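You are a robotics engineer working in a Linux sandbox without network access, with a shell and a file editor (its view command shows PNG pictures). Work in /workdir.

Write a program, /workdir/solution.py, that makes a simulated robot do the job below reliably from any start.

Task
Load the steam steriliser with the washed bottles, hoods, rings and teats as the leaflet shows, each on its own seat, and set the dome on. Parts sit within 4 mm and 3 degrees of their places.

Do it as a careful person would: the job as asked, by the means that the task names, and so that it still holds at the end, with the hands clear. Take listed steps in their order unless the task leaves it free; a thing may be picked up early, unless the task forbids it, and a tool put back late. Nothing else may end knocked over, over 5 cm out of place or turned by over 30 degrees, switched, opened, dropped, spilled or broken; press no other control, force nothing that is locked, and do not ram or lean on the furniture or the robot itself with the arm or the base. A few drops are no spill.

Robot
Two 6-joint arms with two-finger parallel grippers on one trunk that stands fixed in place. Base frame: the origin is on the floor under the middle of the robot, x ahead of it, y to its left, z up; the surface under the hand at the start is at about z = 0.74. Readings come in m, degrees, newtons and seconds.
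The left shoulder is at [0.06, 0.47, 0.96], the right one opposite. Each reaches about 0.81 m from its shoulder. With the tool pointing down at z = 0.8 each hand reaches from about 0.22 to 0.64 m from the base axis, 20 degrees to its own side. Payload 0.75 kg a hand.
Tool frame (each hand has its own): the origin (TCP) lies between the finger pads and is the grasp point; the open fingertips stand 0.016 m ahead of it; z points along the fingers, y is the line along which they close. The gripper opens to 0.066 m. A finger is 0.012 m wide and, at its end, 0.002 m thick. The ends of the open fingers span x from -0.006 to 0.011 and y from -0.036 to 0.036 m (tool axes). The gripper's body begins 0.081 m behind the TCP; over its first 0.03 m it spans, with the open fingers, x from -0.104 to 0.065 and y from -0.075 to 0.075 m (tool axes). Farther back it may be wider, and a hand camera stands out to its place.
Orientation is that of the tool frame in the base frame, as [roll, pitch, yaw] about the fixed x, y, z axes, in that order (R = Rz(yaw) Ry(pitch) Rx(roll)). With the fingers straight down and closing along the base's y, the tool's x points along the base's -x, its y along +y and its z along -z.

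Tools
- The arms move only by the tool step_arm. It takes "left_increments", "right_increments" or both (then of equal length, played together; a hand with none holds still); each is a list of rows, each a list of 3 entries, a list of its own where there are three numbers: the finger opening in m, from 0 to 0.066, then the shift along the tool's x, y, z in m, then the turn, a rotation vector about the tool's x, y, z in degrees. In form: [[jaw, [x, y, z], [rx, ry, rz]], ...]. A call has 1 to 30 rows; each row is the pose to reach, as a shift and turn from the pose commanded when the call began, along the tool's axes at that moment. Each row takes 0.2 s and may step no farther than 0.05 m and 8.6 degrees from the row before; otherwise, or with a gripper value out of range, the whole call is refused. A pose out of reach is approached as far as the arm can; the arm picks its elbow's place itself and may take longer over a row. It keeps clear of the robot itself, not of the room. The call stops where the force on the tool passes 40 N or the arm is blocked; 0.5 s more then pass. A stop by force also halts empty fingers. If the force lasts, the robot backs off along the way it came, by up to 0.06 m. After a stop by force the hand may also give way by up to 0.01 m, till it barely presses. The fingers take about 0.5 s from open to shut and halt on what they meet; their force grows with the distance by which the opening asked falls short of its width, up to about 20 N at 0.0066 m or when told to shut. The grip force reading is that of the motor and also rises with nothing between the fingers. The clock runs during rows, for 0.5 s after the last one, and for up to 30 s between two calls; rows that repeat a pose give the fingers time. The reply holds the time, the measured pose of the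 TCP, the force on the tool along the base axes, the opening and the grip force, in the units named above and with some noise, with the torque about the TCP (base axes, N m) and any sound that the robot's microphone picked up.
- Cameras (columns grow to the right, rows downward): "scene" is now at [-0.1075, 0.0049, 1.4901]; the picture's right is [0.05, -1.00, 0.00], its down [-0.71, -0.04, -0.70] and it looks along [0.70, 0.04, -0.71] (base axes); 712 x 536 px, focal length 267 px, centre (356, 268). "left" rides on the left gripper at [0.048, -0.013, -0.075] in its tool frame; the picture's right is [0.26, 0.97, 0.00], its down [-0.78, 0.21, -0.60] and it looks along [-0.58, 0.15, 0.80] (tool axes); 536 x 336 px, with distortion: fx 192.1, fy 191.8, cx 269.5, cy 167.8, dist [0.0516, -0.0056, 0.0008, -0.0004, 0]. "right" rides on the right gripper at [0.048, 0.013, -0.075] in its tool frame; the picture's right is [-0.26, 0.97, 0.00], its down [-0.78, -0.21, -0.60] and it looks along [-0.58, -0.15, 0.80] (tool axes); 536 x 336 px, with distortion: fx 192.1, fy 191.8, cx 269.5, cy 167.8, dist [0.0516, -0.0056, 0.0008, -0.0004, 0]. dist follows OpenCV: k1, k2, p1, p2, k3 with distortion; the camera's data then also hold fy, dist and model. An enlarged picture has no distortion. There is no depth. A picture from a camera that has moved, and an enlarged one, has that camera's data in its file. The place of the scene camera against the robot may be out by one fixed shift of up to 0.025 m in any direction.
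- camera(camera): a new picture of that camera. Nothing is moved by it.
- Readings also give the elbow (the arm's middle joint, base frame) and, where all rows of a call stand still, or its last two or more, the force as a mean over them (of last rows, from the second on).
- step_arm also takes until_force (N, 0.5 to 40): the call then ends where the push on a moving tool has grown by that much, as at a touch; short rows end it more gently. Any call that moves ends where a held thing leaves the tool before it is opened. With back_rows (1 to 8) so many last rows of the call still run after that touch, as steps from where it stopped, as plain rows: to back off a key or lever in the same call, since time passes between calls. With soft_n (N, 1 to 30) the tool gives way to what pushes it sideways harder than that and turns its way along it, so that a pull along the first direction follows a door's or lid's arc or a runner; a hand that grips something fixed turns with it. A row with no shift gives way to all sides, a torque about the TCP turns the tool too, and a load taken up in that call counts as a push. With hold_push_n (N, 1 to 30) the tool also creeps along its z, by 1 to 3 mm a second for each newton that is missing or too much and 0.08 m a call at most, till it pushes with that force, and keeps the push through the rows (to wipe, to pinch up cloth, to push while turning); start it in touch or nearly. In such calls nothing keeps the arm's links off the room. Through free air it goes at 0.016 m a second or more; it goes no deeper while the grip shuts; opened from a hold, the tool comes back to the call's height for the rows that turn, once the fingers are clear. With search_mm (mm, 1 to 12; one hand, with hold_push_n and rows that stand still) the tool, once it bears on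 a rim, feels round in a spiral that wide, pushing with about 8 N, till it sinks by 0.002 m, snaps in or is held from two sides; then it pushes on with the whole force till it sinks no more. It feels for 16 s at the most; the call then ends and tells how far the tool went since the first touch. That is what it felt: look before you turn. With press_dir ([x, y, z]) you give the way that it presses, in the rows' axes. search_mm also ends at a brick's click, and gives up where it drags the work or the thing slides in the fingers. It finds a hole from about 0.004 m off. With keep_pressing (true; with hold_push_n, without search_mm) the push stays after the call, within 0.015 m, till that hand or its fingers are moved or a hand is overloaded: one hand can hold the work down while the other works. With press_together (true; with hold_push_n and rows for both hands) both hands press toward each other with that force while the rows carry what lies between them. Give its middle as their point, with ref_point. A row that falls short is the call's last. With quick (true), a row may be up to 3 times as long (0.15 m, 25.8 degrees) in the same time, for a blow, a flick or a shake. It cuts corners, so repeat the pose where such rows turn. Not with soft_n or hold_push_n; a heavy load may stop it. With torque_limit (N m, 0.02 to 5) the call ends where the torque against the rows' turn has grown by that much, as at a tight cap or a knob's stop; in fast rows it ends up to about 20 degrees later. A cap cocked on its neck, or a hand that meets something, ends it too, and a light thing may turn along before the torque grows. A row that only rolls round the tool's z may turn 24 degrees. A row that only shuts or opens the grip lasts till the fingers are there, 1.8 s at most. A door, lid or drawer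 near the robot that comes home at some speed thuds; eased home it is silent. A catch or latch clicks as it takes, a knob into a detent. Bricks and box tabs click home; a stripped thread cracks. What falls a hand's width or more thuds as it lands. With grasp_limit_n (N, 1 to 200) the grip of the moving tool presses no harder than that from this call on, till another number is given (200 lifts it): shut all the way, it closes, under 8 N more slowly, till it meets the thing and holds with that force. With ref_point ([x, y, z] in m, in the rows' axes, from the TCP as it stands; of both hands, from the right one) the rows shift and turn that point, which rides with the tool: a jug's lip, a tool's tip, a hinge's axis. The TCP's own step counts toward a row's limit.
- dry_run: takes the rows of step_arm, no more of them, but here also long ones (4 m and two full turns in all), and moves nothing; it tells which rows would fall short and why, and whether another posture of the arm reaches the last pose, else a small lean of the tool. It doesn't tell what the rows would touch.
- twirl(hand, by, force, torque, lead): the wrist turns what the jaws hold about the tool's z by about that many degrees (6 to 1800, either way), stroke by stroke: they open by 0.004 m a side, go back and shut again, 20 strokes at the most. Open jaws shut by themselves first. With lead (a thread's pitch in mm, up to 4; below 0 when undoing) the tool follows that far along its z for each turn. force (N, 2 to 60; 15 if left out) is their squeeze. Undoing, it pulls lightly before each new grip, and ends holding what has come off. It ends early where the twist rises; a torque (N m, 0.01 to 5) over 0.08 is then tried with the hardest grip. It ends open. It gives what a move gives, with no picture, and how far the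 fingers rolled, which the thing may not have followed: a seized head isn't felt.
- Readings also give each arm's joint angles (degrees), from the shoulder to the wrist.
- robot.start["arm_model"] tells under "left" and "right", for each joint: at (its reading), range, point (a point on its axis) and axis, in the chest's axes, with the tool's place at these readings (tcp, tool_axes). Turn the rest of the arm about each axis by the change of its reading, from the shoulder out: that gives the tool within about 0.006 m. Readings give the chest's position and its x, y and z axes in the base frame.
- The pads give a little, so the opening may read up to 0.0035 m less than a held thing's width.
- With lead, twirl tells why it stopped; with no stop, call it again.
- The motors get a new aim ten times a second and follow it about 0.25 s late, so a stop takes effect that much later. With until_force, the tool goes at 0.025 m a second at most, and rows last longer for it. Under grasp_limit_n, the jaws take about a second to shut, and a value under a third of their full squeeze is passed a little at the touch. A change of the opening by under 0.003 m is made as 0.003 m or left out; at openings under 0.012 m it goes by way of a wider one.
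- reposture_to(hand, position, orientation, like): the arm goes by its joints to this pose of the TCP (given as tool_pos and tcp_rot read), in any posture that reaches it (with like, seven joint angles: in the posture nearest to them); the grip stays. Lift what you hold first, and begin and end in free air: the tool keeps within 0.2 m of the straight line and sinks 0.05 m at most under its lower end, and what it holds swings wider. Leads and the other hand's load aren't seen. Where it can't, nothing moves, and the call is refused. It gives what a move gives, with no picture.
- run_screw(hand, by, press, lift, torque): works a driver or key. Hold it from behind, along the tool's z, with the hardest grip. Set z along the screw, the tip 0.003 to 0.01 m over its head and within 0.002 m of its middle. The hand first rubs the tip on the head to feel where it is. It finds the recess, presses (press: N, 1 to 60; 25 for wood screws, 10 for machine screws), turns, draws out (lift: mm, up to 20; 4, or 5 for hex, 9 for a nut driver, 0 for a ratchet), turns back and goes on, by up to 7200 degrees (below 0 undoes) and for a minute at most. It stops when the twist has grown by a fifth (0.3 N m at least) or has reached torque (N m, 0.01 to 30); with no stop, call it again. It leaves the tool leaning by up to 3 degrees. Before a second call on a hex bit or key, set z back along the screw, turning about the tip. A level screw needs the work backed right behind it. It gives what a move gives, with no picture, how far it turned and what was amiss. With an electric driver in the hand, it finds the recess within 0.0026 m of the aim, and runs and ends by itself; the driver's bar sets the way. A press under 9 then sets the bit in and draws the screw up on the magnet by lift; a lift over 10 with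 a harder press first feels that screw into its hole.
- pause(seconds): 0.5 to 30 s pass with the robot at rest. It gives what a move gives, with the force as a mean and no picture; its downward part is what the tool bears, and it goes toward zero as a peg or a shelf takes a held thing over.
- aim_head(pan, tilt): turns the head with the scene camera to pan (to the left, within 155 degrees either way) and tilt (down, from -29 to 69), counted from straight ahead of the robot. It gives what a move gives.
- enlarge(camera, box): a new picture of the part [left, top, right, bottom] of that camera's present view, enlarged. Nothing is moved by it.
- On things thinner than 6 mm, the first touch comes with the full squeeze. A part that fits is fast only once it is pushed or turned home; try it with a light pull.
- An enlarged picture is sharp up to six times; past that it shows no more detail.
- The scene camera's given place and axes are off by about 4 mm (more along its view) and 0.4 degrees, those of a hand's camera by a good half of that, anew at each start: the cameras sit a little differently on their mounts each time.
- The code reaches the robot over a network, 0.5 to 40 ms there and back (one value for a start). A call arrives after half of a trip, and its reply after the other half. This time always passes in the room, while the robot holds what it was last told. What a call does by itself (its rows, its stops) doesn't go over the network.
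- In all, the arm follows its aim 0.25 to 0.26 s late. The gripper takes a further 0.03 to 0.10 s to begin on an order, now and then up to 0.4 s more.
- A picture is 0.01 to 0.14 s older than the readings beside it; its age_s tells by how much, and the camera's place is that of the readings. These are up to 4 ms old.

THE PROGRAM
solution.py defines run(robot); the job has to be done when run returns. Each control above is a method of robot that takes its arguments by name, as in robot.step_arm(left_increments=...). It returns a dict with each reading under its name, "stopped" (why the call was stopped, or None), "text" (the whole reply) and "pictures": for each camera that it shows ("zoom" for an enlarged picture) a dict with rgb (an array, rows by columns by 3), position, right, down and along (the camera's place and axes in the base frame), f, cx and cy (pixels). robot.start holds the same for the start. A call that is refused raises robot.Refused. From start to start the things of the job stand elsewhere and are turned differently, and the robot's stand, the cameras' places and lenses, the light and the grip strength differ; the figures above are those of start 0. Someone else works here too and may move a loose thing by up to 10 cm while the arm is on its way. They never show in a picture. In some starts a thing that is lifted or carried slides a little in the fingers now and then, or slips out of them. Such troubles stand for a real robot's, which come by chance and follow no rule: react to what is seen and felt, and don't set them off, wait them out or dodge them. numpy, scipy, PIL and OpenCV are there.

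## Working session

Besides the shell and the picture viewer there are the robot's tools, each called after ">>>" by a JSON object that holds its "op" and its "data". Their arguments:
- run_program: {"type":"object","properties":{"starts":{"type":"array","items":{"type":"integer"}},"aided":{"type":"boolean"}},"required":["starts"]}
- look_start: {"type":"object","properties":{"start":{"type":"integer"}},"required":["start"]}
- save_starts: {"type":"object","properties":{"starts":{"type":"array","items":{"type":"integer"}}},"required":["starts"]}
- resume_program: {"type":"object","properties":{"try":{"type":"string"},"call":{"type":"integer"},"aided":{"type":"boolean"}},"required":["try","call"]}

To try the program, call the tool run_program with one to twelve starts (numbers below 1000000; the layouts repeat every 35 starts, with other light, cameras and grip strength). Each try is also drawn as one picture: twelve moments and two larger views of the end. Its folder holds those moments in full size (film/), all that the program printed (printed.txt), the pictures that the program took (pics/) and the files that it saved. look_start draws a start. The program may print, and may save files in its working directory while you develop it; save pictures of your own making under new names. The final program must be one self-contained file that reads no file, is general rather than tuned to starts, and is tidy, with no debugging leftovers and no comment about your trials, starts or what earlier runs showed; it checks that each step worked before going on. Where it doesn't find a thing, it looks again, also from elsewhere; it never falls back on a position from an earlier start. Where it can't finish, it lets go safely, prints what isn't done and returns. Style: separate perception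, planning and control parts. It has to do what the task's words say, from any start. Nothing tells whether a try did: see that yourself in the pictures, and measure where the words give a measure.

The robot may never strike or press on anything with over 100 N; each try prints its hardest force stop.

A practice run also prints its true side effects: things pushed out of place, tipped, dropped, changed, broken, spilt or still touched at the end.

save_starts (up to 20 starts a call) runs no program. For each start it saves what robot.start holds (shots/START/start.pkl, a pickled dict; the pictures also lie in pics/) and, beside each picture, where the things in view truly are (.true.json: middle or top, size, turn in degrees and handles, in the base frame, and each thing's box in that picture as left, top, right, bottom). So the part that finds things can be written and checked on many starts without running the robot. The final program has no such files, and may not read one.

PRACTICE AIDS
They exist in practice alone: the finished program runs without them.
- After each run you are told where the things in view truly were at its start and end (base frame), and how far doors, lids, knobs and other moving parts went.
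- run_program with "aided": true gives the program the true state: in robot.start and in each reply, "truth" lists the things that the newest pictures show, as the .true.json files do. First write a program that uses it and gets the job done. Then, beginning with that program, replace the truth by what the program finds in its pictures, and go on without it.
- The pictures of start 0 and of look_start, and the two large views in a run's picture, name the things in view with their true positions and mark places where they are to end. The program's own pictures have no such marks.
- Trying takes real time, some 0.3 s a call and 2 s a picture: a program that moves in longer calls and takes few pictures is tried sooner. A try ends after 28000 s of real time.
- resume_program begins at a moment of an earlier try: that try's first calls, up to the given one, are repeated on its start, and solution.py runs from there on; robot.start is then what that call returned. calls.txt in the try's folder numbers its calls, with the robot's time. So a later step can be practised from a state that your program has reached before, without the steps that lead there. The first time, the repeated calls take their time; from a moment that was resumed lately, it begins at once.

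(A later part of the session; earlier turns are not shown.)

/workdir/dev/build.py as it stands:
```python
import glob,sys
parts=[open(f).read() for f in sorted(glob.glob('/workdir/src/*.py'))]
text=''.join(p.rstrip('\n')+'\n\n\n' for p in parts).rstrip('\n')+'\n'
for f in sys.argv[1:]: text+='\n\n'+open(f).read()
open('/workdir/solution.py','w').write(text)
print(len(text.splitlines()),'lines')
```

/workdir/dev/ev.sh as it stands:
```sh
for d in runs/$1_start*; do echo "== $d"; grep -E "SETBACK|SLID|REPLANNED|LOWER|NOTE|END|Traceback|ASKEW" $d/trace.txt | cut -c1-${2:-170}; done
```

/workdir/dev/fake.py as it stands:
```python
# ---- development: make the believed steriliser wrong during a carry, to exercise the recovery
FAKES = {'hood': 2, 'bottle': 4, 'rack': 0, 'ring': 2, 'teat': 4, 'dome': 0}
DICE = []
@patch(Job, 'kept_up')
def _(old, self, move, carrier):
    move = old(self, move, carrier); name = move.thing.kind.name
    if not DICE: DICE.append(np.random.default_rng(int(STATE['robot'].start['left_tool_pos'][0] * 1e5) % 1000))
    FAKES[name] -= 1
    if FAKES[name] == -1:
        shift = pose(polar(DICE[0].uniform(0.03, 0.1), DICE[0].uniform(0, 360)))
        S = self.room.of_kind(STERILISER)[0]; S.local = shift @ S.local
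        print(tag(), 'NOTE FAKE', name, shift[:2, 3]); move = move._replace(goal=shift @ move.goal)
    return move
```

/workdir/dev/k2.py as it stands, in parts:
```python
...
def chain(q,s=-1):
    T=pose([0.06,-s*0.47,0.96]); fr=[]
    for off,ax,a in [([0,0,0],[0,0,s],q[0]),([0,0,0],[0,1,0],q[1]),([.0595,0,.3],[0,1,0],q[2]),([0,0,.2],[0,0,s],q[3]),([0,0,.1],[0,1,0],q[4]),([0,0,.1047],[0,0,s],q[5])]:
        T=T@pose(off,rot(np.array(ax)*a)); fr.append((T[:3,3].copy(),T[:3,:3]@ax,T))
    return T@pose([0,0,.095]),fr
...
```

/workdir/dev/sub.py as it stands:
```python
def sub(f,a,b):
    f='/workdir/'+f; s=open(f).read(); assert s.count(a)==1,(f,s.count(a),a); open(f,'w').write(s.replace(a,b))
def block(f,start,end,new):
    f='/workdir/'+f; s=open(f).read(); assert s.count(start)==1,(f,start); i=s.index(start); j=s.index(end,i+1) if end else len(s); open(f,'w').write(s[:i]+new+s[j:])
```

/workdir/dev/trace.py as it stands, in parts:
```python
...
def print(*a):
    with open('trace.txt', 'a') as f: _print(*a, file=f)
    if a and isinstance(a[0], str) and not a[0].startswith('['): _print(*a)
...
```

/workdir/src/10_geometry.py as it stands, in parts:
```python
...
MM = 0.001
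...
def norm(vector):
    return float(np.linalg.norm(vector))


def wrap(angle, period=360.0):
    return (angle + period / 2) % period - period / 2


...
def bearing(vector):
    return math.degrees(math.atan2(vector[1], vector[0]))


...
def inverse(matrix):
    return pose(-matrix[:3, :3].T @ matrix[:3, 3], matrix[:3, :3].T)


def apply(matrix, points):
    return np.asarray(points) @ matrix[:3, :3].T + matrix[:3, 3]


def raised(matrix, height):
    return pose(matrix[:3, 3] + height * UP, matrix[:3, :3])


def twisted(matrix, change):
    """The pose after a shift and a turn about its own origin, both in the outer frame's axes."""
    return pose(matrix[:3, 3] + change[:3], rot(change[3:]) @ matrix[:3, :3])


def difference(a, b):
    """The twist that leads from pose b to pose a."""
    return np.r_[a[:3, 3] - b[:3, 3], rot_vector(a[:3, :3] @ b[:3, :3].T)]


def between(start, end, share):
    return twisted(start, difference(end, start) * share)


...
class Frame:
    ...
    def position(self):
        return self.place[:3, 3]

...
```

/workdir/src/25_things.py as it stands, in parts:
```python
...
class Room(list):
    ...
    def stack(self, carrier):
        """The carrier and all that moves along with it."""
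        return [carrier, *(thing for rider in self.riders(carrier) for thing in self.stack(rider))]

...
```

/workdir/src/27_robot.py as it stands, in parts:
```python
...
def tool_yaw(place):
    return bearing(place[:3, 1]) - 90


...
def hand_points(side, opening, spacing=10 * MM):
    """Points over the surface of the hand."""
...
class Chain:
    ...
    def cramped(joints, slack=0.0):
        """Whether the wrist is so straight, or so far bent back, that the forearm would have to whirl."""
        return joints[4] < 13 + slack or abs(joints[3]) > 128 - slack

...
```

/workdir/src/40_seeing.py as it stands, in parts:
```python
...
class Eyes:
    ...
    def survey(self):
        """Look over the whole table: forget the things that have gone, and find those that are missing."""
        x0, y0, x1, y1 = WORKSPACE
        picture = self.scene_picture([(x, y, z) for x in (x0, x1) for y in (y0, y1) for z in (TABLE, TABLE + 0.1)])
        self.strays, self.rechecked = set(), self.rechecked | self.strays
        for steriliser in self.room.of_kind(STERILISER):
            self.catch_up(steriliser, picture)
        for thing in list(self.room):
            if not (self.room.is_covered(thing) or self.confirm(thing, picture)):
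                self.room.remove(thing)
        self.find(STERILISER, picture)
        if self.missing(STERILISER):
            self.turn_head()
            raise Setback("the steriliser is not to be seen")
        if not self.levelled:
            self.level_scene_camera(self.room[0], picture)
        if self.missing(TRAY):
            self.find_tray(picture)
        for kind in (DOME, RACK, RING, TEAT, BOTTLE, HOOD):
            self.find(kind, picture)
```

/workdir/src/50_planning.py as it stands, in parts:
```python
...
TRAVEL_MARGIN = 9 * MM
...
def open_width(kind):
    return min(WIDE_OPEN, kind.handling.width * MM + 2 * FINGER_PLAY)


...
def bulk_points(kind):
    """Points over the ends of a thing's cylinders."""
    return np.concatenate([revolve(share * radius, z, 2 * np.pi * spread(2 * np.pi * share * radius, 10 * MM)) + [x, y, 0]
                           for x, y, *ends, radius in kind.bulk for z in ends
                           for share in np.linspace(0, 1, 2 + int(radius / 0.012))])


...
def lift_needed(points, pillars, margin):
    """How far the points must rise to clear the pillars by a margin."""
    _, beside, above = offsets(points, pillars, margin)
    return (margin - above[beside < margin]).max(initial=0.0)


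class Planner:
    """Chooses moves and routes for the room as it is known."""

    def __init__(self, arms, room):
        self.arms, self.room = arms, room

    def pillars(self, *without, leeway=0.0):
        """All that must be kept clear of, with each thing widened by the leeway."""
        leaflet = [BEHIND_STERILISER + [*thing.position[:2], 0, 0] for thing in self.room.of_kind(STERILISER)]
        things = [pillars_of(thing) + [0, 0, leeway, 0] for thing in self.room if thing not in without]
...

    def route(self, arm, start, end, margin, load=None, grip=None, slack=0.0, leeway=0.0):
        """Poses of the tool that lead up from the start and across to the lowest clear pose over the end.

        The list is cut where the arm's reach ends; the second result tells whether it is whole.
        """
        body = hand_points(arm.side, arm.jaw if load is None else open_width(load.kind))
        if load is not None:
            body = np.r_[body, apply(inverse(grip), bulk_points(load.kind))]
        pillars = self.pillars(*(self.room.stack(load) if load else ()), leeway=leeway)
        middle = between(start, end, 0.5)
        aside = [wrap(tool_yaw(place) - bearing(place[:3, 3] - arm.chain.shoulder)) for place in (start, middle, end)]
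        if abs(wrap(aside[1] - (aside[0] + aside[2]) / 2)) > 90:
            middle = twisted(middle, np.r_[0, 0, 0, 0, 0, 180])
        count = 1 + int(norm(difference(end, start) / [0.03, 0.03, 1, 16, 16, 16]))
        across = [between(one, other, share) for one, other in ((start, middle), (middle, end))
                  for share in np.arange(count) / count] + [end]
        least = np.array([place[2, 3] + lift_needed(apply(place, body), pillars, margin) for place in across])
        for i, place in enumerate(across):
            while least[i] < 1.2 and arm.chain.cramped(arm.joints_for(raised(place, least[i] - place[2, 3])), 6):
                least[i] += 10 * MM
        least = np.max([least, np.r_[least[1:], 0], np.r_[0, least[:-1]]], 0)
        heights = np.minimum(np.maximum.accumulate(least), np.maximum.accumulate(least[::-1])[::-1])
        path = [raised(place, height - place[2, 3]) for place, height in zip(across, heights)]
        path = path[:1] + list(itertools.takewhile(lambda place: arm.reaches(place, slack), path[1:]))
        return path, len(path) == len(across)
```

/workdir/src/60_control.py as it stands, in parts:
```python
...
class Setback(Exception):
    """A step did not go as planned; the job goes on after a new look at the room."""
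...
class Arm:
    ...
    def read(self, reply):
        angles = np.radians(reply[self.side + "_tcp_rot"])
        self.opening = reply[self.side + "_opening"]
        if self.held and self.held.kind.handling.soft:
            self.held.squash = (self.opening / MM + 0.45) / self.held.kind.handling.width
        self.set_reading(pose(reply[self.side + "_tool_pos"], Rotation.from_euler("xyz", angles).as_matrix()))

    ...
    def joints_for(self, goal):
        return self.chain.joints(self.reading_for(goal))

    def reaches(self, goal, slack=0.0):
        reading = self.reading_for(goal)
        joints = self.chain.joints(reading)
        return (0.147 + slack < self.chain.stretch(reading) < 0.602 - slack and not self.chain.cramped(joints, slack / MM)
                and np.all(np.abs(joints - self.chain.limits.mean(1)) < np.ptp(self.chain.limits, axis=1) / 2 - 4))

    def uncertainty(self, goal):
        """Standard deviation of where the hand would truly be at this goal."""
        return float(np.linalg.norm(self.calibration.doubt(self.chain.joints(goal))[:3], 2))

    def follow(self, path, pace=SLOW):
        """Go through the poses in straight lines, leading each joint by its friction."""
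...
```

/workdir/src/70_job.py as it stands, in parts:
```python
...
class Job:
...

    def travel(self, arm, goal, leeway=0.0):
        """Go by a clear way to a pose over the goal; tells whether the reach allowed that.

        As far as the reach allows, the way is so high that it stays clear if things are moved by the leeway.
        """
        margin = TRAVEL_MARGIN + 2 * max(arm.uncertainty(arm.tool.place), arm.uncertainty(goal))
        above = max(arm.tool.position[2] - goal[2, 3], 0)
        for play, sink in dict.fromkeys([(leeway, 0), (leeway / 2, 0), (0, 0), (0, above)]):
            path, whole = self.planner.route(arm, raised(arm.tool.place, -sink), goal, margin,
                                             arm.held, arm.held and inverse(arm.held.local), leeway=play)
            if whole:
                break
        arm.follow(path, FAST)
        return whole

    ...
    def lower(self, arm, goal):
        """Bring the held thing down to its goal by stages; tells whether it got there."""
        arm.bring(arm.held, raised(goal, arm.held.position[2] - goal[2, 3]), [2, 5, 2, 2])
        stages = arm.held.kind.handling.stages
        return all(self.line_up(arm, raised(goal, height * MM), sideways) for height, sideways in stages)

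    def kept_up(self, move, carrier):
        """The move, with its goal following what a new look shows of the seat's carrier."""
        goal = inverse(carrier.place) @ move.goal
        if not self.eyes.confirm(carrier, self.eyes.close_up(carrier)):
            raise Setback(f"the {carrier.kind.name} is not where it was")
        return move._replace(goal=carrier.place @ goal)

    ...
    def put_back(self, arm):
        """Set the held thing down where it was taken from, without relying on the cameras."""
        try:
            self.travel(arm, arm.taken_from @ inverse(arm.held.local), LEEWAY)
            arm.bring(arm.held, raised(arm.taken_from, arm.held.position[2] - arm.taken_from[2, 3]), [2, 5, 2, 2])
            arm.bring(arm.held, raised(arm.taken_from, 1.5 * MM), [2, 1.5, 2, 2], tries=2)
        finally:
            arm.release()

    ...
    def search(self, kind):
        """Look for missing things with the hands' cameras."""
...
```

```bash
cd /workdir && python3 - <<'E'
exec(open('/workdir/dev/sub.py').read())
sub('src/10_geometry.py','''def twisted(matrix, change):
''','''def at_height(matrix, height):
    return raised(matrix, height - matrix[2, 3])


def twisted(matrix, change):
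''')
s=open('src/50_planning.py').read()
a=s.index('    def route(self')
s=s[:a]+'''    def route(self, arm, start, end, margin, load=None, grip=None, slack=0.0, leeway=0.0):
        """Poses of the tool that lead up from the start and across to the lowest clear pose over the end.

        Where the arm reaches higher, they are raised until they stay clear of things that are moved by the leeway.
        The list is cut where the arm's reach ends; the second result tells whether it is whole.
        """
        body = hand_points(arm.side, arm.jaw if load is None else open_width(load.kind))
        if load is not None:
            body = np.r_[body, apply(inverse(grip), bulk_points(load.kind))]
        across = sweep(arm, start, end)

        def clear_heights(play):
            pillars = self.pillars(*(self.room.stack(load) if load else ()), leeway=play)
            return np.array([place[2, 3] + lift_needed(apply(place, body), pillars, margin) for place in across])

        least = clear_heights(0)
        for i, place in enumerate(across):
            while least[i] < 1.2 and arm.chain.cramped(arm.joints_for(at_height(place, least[i])), 6):
                least[i] += 10 * MM
        path = list(map(at_height, across, arch(least)))
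        if leeway:
            path = [raised_in_reach(arm, place, height) for place, height in zip(path, arch(clear_heights(leeway)))]
        path = path[:1] + list(itertools.takewhile(lambda place: arm.reaches(place, slack), path[1:]))
        return path, len(path) == len(across)
'''
s=s.replace('''class Planner:
''','''def sweep(arm, start, end):
    """Poses from a start to an end in a straight line, turning that way round in which the wrist can follow."""
    middle = between(start, end, 0.5)
    aside = [wrap(tool_yaw(place) - bearing(place[:3, 3] - arm.chain.shoulder)) for place in (start, middle, end)]
    if abs(wrap(aside[1] - (aside[0] + aside[2]) / 2)) > 90:
        middle = twisted(middle, np.r_[0, 0, 0, 0, 0, 180])
    count = 1 + int(norm(difference(end, start) / [0.03, 0.03, 1, 16, 16, 16]))
    return [between(one, other, share) for one, other in ((start, middle), (middle, end))
            for share in np.arange(count) / count] + [end]


def arch(least):
    """Heights that rise once and sink once, and are nowhere below the least height there or next to there."""
    least = np.max([least, np.r_[least[1:], 0], np.r_[0, least[:-1]]], 0)
    return np.minimum(np.maximum.accumulate(least), np.maximum.accumulate(least[::-1])[::-1])


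def raised_in_reach(arm, place, height):
    """A pose raised toward a height, as far as the arm reaches with ease."""
    higher = (at_height(place, step) for step in np.arange(height, place[2, 3], -10 * MM)[::-1])
    return [place, *itertools.takewhile(lambda step: arm.reaches(step, 9 * MM), higher)][-1]


class Planner:
''')
open('src/50_planning.py','w').write(s)
s=open('src/70_job.py').read()
a=s.index('    def travel(self'); b=s.index('            if whole:')
s=s[:a]+'''    def travel(self, arm, goal, leeway=0.0):
        """Go by a clear way to a pose over the goal; tells whether the reach allowed that."""
        margin = TRAVEL_MARGIN + 2 * max(arm.uncertainty(arm.tool.place), arm.uncertainty(goal))
        for sink in (0, max(arm.tool.position[2] - goal[2, 3], 0)):
            path, whole = self.planner.route(arm, raised(arm.tool.place, -sink), goal, margin,
                                             arm.held, arm.held and inverse(arm.held.local), leeway=leeway)
'''+s[b:]
open('src/70_job.py','w').write(s)
sub('src/70_job.py','''            raise Setback(f"the {carrier.kind.name} is not where it was")
''','''            self.eyes.survey()      # the way back must not be planned round its old place
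            raise Setback(f"the {carrier.kind.name} is not where it was")
''')
sub('src/70_job.py','raised(goal, arm.held.position[2] - goal[2, 3])','at_height(goal, arm.held.position[2])')
sub('src/70_job.py','raised(arm.taken_from, arm.held.position[2] - arm.taken_from[2, 3])','at_height(arm.taken_from, arm.held.position[2])')
sub('src/40_seeing.py','''        for thing in list(self.room):
            if not (self.room.is_covered''','''        held = [arm.held for arm in self.arms]
        for thing in [thing for thing in self.room if thing not in held]:
            if not (self.room.is_covered''')
E
python3 dev/build.py && python3 -c "import solution" && awk '{ if (length($0)>128) print FILENAME": "FNR }' src/*.py; cat dev/p2.py
```

```text
1722 lines
# offline plan on the first survey of a run
exec(open('/workdir/dev/common.py').read())
class R: pass
class OffEyes(Eyes):
    def scene_picture(self, points):
        p=self.pic; p.camera=self.scene_camera; return p
for r in sys.argv[1:]:
    run,log,start=load_run(r); R.start=start
    st=[e for e in log if e[0]=='state' and e[2]=='survey']
    room=Room(); E=OffEyes(R,[],room); E.pic=scene_of(run,log,st[0][1],st[0][3]); E.survey()
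    arms=[Arm(R,s) for s in SIDES]; P=Planner(arms,room); at=dict(PARKED)
    while room.undone():
        kind=room.undone()[0][0]; t0=time.time()
        m=P.next_move(room.loose(kind),P.next_seat(kind)[0])
        if m is None: print('NONE',kind.name); t=room.loose(kind)[0]; t.local=P.next_seat(kind)[0]; room.settle(t); continue
        hand=hand_points(m.arm.side,open_width(kind))
        cl=[clearances(apply(p@m.grip,hand),np.zeros(len(hand)),P.pillars(m.thing)).min()*1000 for p in (m.start,m.goal)]
        print('  ',kind.name,m.arm.side,'cost %.2f tilt %.0f'%(m.cost,180-tilt_of(m.grip)),'yaws %.0f %.0f'%(bearing(m.start[:3,0]),bearing(m.goal[:3,0])),'clear',np.round(cl,1),'stretch %.3f %.3f'%tuple(m.arm.chain.stretch(p@m.grip) for p in (m.start,m.goal)),'t %.1f'%(time.time()-t0), m.start[:2,3], m.goal[:2,3])
        m.thing.local=m.goal; room.settle(m.thing)
```

```bash
cd /workdir && for r in 76 78; do awk '/PICK/{k=$4; n=0} /carrier/{n++; if(n==2) printf "%s %s %s | ", substr(k,1,3), $5, $6}' runs/029_start$r/trace.txt; echo; done; python3 dev/build.py dev/hooks.py dev/trace.py dev/fake.py; rm -rf runs/01[0-9]_* runs/00[0-9]_*; df -h /workdir | tail -1
```

```text
hoo 0.89/0.89 0.0 | hoo 0.05/0.05 2.2 | hoo 0.84/0.84 0.2 | hoo 0.88/0.88 0.0 | hoo 0.91/0.91 0.2 | bot 0.87/0.87 0.0 | bot 0.86/0.86 0.0 | bot 0.04/0.04 1.0 | bot 0.85/0.85 0.1 | bot 0.84/0.83 0.0 | rac 0.05/0.04 1.2 | rac 0.84/0.83 0.2 | rin 0.86/0.86 0.0 | rin 0.05/0.07 0.8 | rin 0.76/0.76 0.0 | rin 0.82/0.82 0.0 | rin 0.87/0.87 0.0 | tea 0.78/0.78 0.1 | tea 0.81/0.81 0.0 | tea 0.08/0.08 3.9 | tea 0.81/0.81 0.0 | tea 0.78/0.78 0.0 | dom 0.04/0.04 0.4 | dom 0.87/0.87 0.0 | dom 0.86/0.85 0.0 | 
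hoo 0.89/0.89 0.0 | hoo 0.06/0.06 1.2 | hoo 0.89/0.89 0.0 | hoo 0.89/0.88 0.0 | hoo 0.90/0.90 0.0 | bot 0.87/0.87 0.0 | bot 0.86/0.87 0.0 | bot 0.07/0.07 3.0 | bot 0.86/0.85 0.0 | bot 0.85/0.84 0.0 | rac 0.05/0.09 0.2 | rac 0.84/0.85 0.1 | rin 0.81/0.81 0.0 | rin 0.07/0.11 1.5 | rin 0.79/0.79 0.0 | rin 0.80/0.80 0.0 | rin 0.81/0.81 0.1 | tea 0.79/0.79 0.0 | tea 0.78/0.78 0.0 | tea 0.07/0.05 0.9 | tea 0.80/0.80 0.0 | tea 0.75/0.75 0.0 | dom 0.04/0.05 0.6 | dom 0.82/0.82 0.1 | dom 0.86/0.85 0.1 | 
1903 lines
/dev/vda        252G  6.2G   75G   8% /
```

>>> {"op": "run_program", "data": {"starts": [77,79,80,81]}}

```text
start 77: the program ran to its end; ended at 1089 s after 926 calls; force stops 0; side effects: none; picture: runs/030_start77/film.png
truly, at the start (base frame, m): steam steriliser middle [0.376, 0.1, 0.832], turned -90.0 degrees; purple washed hood middle [0.411, 0.516, 0.767], turned -90.0 degrees; purple washed ring middle [0.337, 0.516, 0.754], turned -90.0 degrees; purple washed bottle middle [0.493, 0.442, 0.79], turned 90.0 degrees; amber teat middle [0.269, 0.516, 0.765], turned -90.0 degrees; purple washed hood middle [0.411, 0.442, 0.767], turned -90.0 degrees; purple washed ring middle [0.337, 0.442, 0.754], turned -90.0 degrees; amber teat middle [0.269, 0.442, 0.765], turned -90.0 degrees; purple washed bottle middle [0.493, 0.516, 0.79], turned 90.0 degrees; purple washed bottle middle [0.493, 0.368, 0.79], turned 90.0 degrees; purple washed hood middle [0.411, 0.368, 0.767], turned -90.0 degrees; purple washed ring middle [0.337, 0.368, 0.754], turned -90.0 degrees; upper rack middle [0.287, -0.138, 0.762], turned -85.0 degrees; amber teat middle [0.269, 0.368, 0.765], turned -90.0 degrees; purple washed bottle middle [0.493, 0.294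, 0.79], turned 90.0 degrees; purple washed hood middle [0.411, 0.294, 0.767], turned -90.0 degrees
truly, at the end (base frame, m): steam steriliser middle [0.376, 0.1, 0.832], turned -90.0 degrees; purple washed hood middle [0.376, 0.029, 0.823], turned 20.0 degrees; purple washed ring middle [0.377, 0.164, 0.912], turned -110.0 degrees; amber teat middle [0.329, 0.146, 0.925], turned -80.0 degrees; purple washed ring middle [0.377, 0.038, 0.912], turned -90.0 degrees; amber teat middle [0.422, 0.055, 0.925], turned -61.0 degrees; purple washed bottle middle [0.325, 0.049, 0.846], turned 131.0 degrees; purple washed bottle middle [0.325, 0.151, 0.846], turned 70.0 degrees; purple washed hood middle [0.306, 0.1, 0.823], turned -50.0 degrees; purple washed ring middle [0.44, 0.099, 0.912], turned -91.0 degrees; upper rack middle [0.376, 0.1, 0.921], turned -90.0 degrees; amber teat middle [0.329, 0.055, 0.925], turned -100.0 degrees; steriliser dome middle [0.376, 0.101, 0.893], turned -75.0 degrees; purple washed ring middle [0.313, 0.1, 0.912], turned -100.0 degrees; amber teat middle [0.422, 0.147, 0.925], turned -101.0 degrees; drying tray middle [0.381, 0.405, 0.757], turned -90.0 degrees
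Setback: the steriliser is not where it was.
Setback: the steriliser is not where it was.
Setback: the steriliser is not where it was.
Setback: the rack is not where it was.
Setback: the rack is not where it was.
Setback: the steriliser is not where it was.
The steriliser is loaded and its dome is on.
END [926 1089s] real 1444

start 79: the program ran to its end; ended at 1207 s after 969 calls; force stops 0; side effects: none; picture: runs/030_start79/film.png
truly, at the start (base frame, m): steam steriliser middle [0.476, 0.1, 0.832], turned -90.0 degrees; purple washed hood middle [0.515, 0.517, 0.767], turned -87.0 degrees; purple washed ring middle [0.441, 0.513, 0.754], turned -87.0 degrees; purple washed bottle middle [0.6, 0.447, 0.79], turned 93.0 degrees; amber teat middle [0.373, 0.509, 0.765], turned -87.0 degrees; purple washed hood middle [0.519, 0.443, 0.767], turned -87.0 degrees; purple washed ring middle [0.445, 0.439, 0.754], turned -87.0 degrees; amber teat middle [0.377, 0.435, 0.765], turned -87.0 degrees; purple washed bottle middle [0.597, 0.521, 0.79], turned 93.0 degrees; purple washed bottle middle [0.604, 0.373, 0.79], turned 93.0 degrees; purple washed hood middle [0.522, 0.369, 0.767], turned -87.0 degrees; purple washed ring middle [0.449, 0.365, 0.754], turned -87.0 degrees; upper rack middle [0.385, -0.124, 0.762], turned -88.0 degrees; amber teat middle [0.381, 0.362, 0.765], turned -87.0 degrees; purple washed bottle middle [0.608, 0.299, 0.79], turned 93.0 degrees; purple washed hood middle [0.526, 0.295, 0.767], turned -87.0 degrees
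truly, at the end (base frame, m): steam steriliser middle [0.476, 0.1, 0.832], turned -90.0 degrees; purple washed ring middle [0.413, 0.1, 0.912], turned -167.0 degrees; amber teat middle [0.429, 0.054, 0.925], turned -122.0 degrees; purple washed hood middle [0.477, 0.029, 0.823], turned -49.0 degrees; purple washed ring middle [0.476, 0.164, 0.912], turned -86.0 degrees; amber teat middle [0.522, 0.147, 0.925], turned -96.0 degrees; purple washed bottle middle [0.424, 0.049, 0.846], turned 125.0 degrees; purple washed ring middle [0.539, 0.101, 0.912], turned -77.0 degrees; upper rack middle [0.476, 0.1, 0.921], turned -90.0 degrees; amber teat middle [0.522, 0.055, 0.925], turned -126.0 degrees; purple washed bottle middle [0.426, 0.151, 0.846], turned 83.0 degrees; purple washed hood middle [0.404, 0.101, 0.823], turned -37.0 degrees; steriliser dome middle [0.477, 0.099, 0.893], turned -80.0 degrees; purple washed ring middle [0.477, 0.036, 0.912], turned 26.0 degrees; amber teat middle [0.43, 0.146, 0.925], turned -27.0 degrees; drying tray middle [0.49, 0.404, 0.757], turned -87.0 degrees
Setback: the steriliser is not where it was.
Setback: the steriliser is not where it was.
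Setback: the steriliser is not where it was.
Setback: the rack is not where it was.
Setback: the rack is not where it was.
Setback: the steriliser is not where it was.
The steriliser is loaded and its dome is on.
END [969 1206s] real 1527

start 80: the program ran to its end; ended at 1126 s after 861 calls; force stops 0; side effects: none; picture: runs/030_start80/film.png
truly, at the start (base frame, m): steam steriliser middle [0.376, 0.05, 0.832], turned -90.0 degrees; purple washed hood middle [0.405, 0.481, 0.767], turned 161.0 degrees; purple washed ring middle [0.337, 0.466, 0.754], turned -90.0 degrees; purple washed bottle middle [0.493, 0.392, 0.79], turned 90.0 degrees; amber teat middle [0.269, 0.466, 0.765], turned -90.0 degrees; purple washed hood middle [0.411, 0.392, 0.767], turned -90.0 degrees; purple washed ring middle [0.337, 0.392, 0.754], turned -90.0 degrees; amber teat middle [0.269, 0.392, 0.765], turned -90.0 degrees; purple washed bottle middle [0.493, 0.466, 0.79], turned 90.0 degrees; purple washed bottle middle [0.493, 0.318, 0.79], turned 90.0 degrees; purple washed hood middle [0.411, 0.318, 0.767], turned -90.0 degrees; purple washed ring middle [0.337, 0.318, 0.754], turned -90.0 degrees; upper rack middle [0.296, -0.185, 0.762], turned -90.0 degrees; amber teat middle [0.269, 0.318, 0.765], turned -90.0 degrees; purple washed bottle middle [0.493, 0.244, 0.79], turned 90.0 degrees; purple washed hood middle [0.411, 0.244, 0.767], turned -90.0 degrees
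truly, at the end (base frame, m): steam steriliser middle [0.376, 0.05, 0.832], turned -90.0 degrees; purple washed hood middle [0.376, -0.022, 0.823], turned -109.0 degrees; purple washed ring middle [0.314, 0.049, 0.912], turned -170.0 degrees; purple washed bottle middle [0.326, 0.0, 0.846], turned 130.0 degrees; amber teat middle [0.329, 0.096, 0.925], turned 150.0 degrees; purple washed ring middle [0.376, -0.013, 0.912], turned -170.0 degrees; amber teat middle [0.421, 0.097, 0.925], turned -109.0 degrees; purple washed bottle middle [0.427, -0.001, 0.846], turned 110.0 degrees; purple washed hood middle [0.305, 0.049, 0.823], turned -41.0 degrees; purple washed ring middle [0.44, 0.05, 0.912], turned -90.0 degrees; upper rack middle [0.376, 0.05, 0.921], turned -89.0 degrees; amber teat middle [0.33, 0.003, 0.925], turned -99.0 degrees; purple washed bottle middle [0.325, 0.101, 0.846], turned 90.0 degrees; purple washed hood middle [0.376, 0.122, 0.823], turned -121.0 degrees; steriliser dome middle [0.376, 0.05, 0.893], turned -77.0 degrees; purple washed ring middle [0.376, 0.112, 0.912], turned -10.0 degrees
Setback: the steriliser is not where it was.
Setback: a loose thing is not seen where it was, and may be in the way.
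Setback: the steriliser is not where it was.
Setback: the steriliser is not where it was.
Setback: the rack is not where it was.
Setback: the rack is not where it was.
Setback: the steriliser is not where it was.
The steriliser is loaded and its dome is on.
END [861 1126s] real 1441

start 81: the program ran to its end; ended at 1080 s after 873 calls; force stops 0; side effects: none; picture: runs/030_start81/film.png
truly, at the start (base frame, m): steam steriliser middle [0.476, 0.05, 0.832], turned -90.0 degrees; purple washed hood middle [0.511, 0.466, 0.767], turned -90.0 degrees; purple washed ring middle [0.437, 0.466, 0.754], turned -90.0 degrees; purple washed bottle middle [0.593, 0.392, 0.79], turned 90.0 degrees; amber teat middle [0.369, 0.466, 0.765], turned -90.0 degrees; purple washed hood middle [0.511, 0.392, 0.767], turned -90.0 degrees; purple washed ring middle [0.437, 0.392, 0.754], turned -90.0 degrees; amber teat middle [0.369, 0.392, 0.765], turned -90.0 degrees; purple washed bottle middle [0.593, 0.466, 0.79], turned 90.0 degrees; purple washed bottle middle [0.593, 0.318, 0.79], turned 90.0 degrees; purple washed hood middle [0.511, 0.318, 0.767], turned -90.0 degrees; purple washed ring middle [0.437, 0.318, 0.754], turned -90.0 degrees; upper rack middle [0.389, -0.183, 0.762], turned -91.0 degrees; amber teat middle [0.369, 0.318, 0.765], turned -90.0 degrees; purple washed bottle middle [0.593, 0.244, 0.79], turned 90.0 degrees; purple washed hood middle [0.511, 0.244, 0.767], turned -90.0 degrees
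truly, at the end (base frame, m): steam steriliser middle [0.476, 0.05, 0.832], turned -90.0 degrees; purple washed hood middle [0.477, -0.021, 0.823], turned -10.0 degrees; purple washed ring middle [0.475, 0.113, 0.912], turned -170.0 degrees; purple washed bottle middle [0.425, -0.001, 0.846], turned 121.0 degrees; amber teat middle [0.429, 0.005, 0.925], turned -91.0 degrees; purple washed ring middle [0.412, 0.05, 0.912], turned -99.0 degrees; amber teat middle [0.429, 0.096, 0.925], turned -54.0 degrees; purple washed hood middle [0.404, 0.05, 0.823], turned -40.0 degrees; purple washed ring middle [0.537, 0.05, 0.912], turned -71.0 degrees; upper rack middle [0.476, 0.05, 0.921], turned -90.0 degrees; amber teat middle [0.522, 0.006, 0.925], turned -119.0 degrees; purple washed bottle middle [0.426, 0.101, 0.846], turned 90.0 degrees; purple washed hood middle [0.476, 0.12, 0.823], turned -120.0 degrees; steriliser dome middle [0.475, 0.05, 0.893], turned -61.0 degrees; purple washed ring middle [0.476, -0.012, 0.912], turned 20.0 degrees; amber teat middle [0.522, 0.096, 0.925], turned -50.0 degrees
Setback: the steriliser is not where it was.
Setback: the steriliser is not where it was.
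Setback: the steriliser is not where it was.
Setback: the rack is not where it was.
Setback: the rack is not where it was.
Setback: the steriliser is not where it was.
The steriliser is loaded and its dome is on.
END [873 1080s] real 1405
```

```bash
cd /workdir && cp -r src old/src_ctx8c && bash dev/ev.sh 030 130 | grep -v -E "FAKE|is not where it was"; echo; cat runs/030_start*/trace.txt | python3 -c "
import sys,re
import numpy as np
T=[];B=[]
for l in sys.stdin:
    m=re.search(r'travel . (True|False) sigma (\S+) left \(([^)]*)\)',l)
    if m: T.append((m[1]=='True',float(m[2]),*map(float,m[3].split())))
    m=re.search(r'bring (\d) calls, z (\S+) left \(([^)]*)\)',l)
    if m: B.append((*map(float,m[3].split()),float(m[2])))
T=np.array(T);B=np.array(B)
print(len(T),'travels, not whole',(T[:,0]==0).sum(),'lateral miss pct',np.percentile(np.hypot(T[T[:,0]==1,2],T[T[:,0]==1,3]),[50,90,99,100]).round(1))
print(len(B),'brings, lateral',np.percentile(np.hypot(B[:,0],B[:,1]),[50,90,99,100]).round(1),'height',np.percentile(abs(B[:,2]),[50,90,99,100]).round(1))
"; python3 dev/build.py dev/hooks.py dev/trace.py
```

```text
== runs/030_start77
[75 98s] SURVEY 20 ste 0.85/0.85 0.1|tra 0.84/0.84 0.5|dom 0.95/0.95 0.0|rac 0.75/0.75 0.1|rin 0.93/0.92 0.1|rin 0.92/0.92 0.1|rin
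END [926 1089s] real 1444
== runs/030_start79
[110 165s]   inhand hood True SLID sup 0.50 chi 2.1 (-1.2 -0.6 -0.2 0.0 0.4 -0.0) sup 0.80 chi 1.3 (1.7 -0.2 1.2 -0.1 9.8 0.4) n 4
[173 245s]   inhand hood True SLID sup 0.43 chi 0.7 (-0.3 0.2 -0.2 0.1 0.2 -0.0) sup 0.88 chi 0.7 (0.9 0.4 -0.9 -0.3 5.5 0.2) n 42
[511 661s]   carrier rac* 0.12/0.19 5.0 ASKEW (5.0 0.7 6.5 0.4) GONE (0.0 0.0 0.0 0.0 0.0 0.0)
END [969 1206s] real 1527
== runs/030_start80
[82 132s] SETBACK a loose thing is not seen where it was, and may be in the way
[107 166s]   inhand hood True SLID sup 0.50 chi 0.7 (0.3 0.3 0.3 -0.1 0.4 -0.0) sup 0.78 chi 0.7 (1.0 0.3 -0.6 -0.2 5.4 -0.1) n 34
[110 174s] PUT hood REPLANNED grip error (-1.0 0.2 -2.0 -0.1 4.9 0.1)
END [861 1126s] real 1441
== runs/030_start81
END [873 1080s] real 1405

641 travels, not whole 7 lateral miss pct [ 1.9  5.1  9.5 18.1]
550 brings, lateral [0.8 1.5 2.4 3.2] height [0.6 1.3 2.9 4.8]
1888 lines
```

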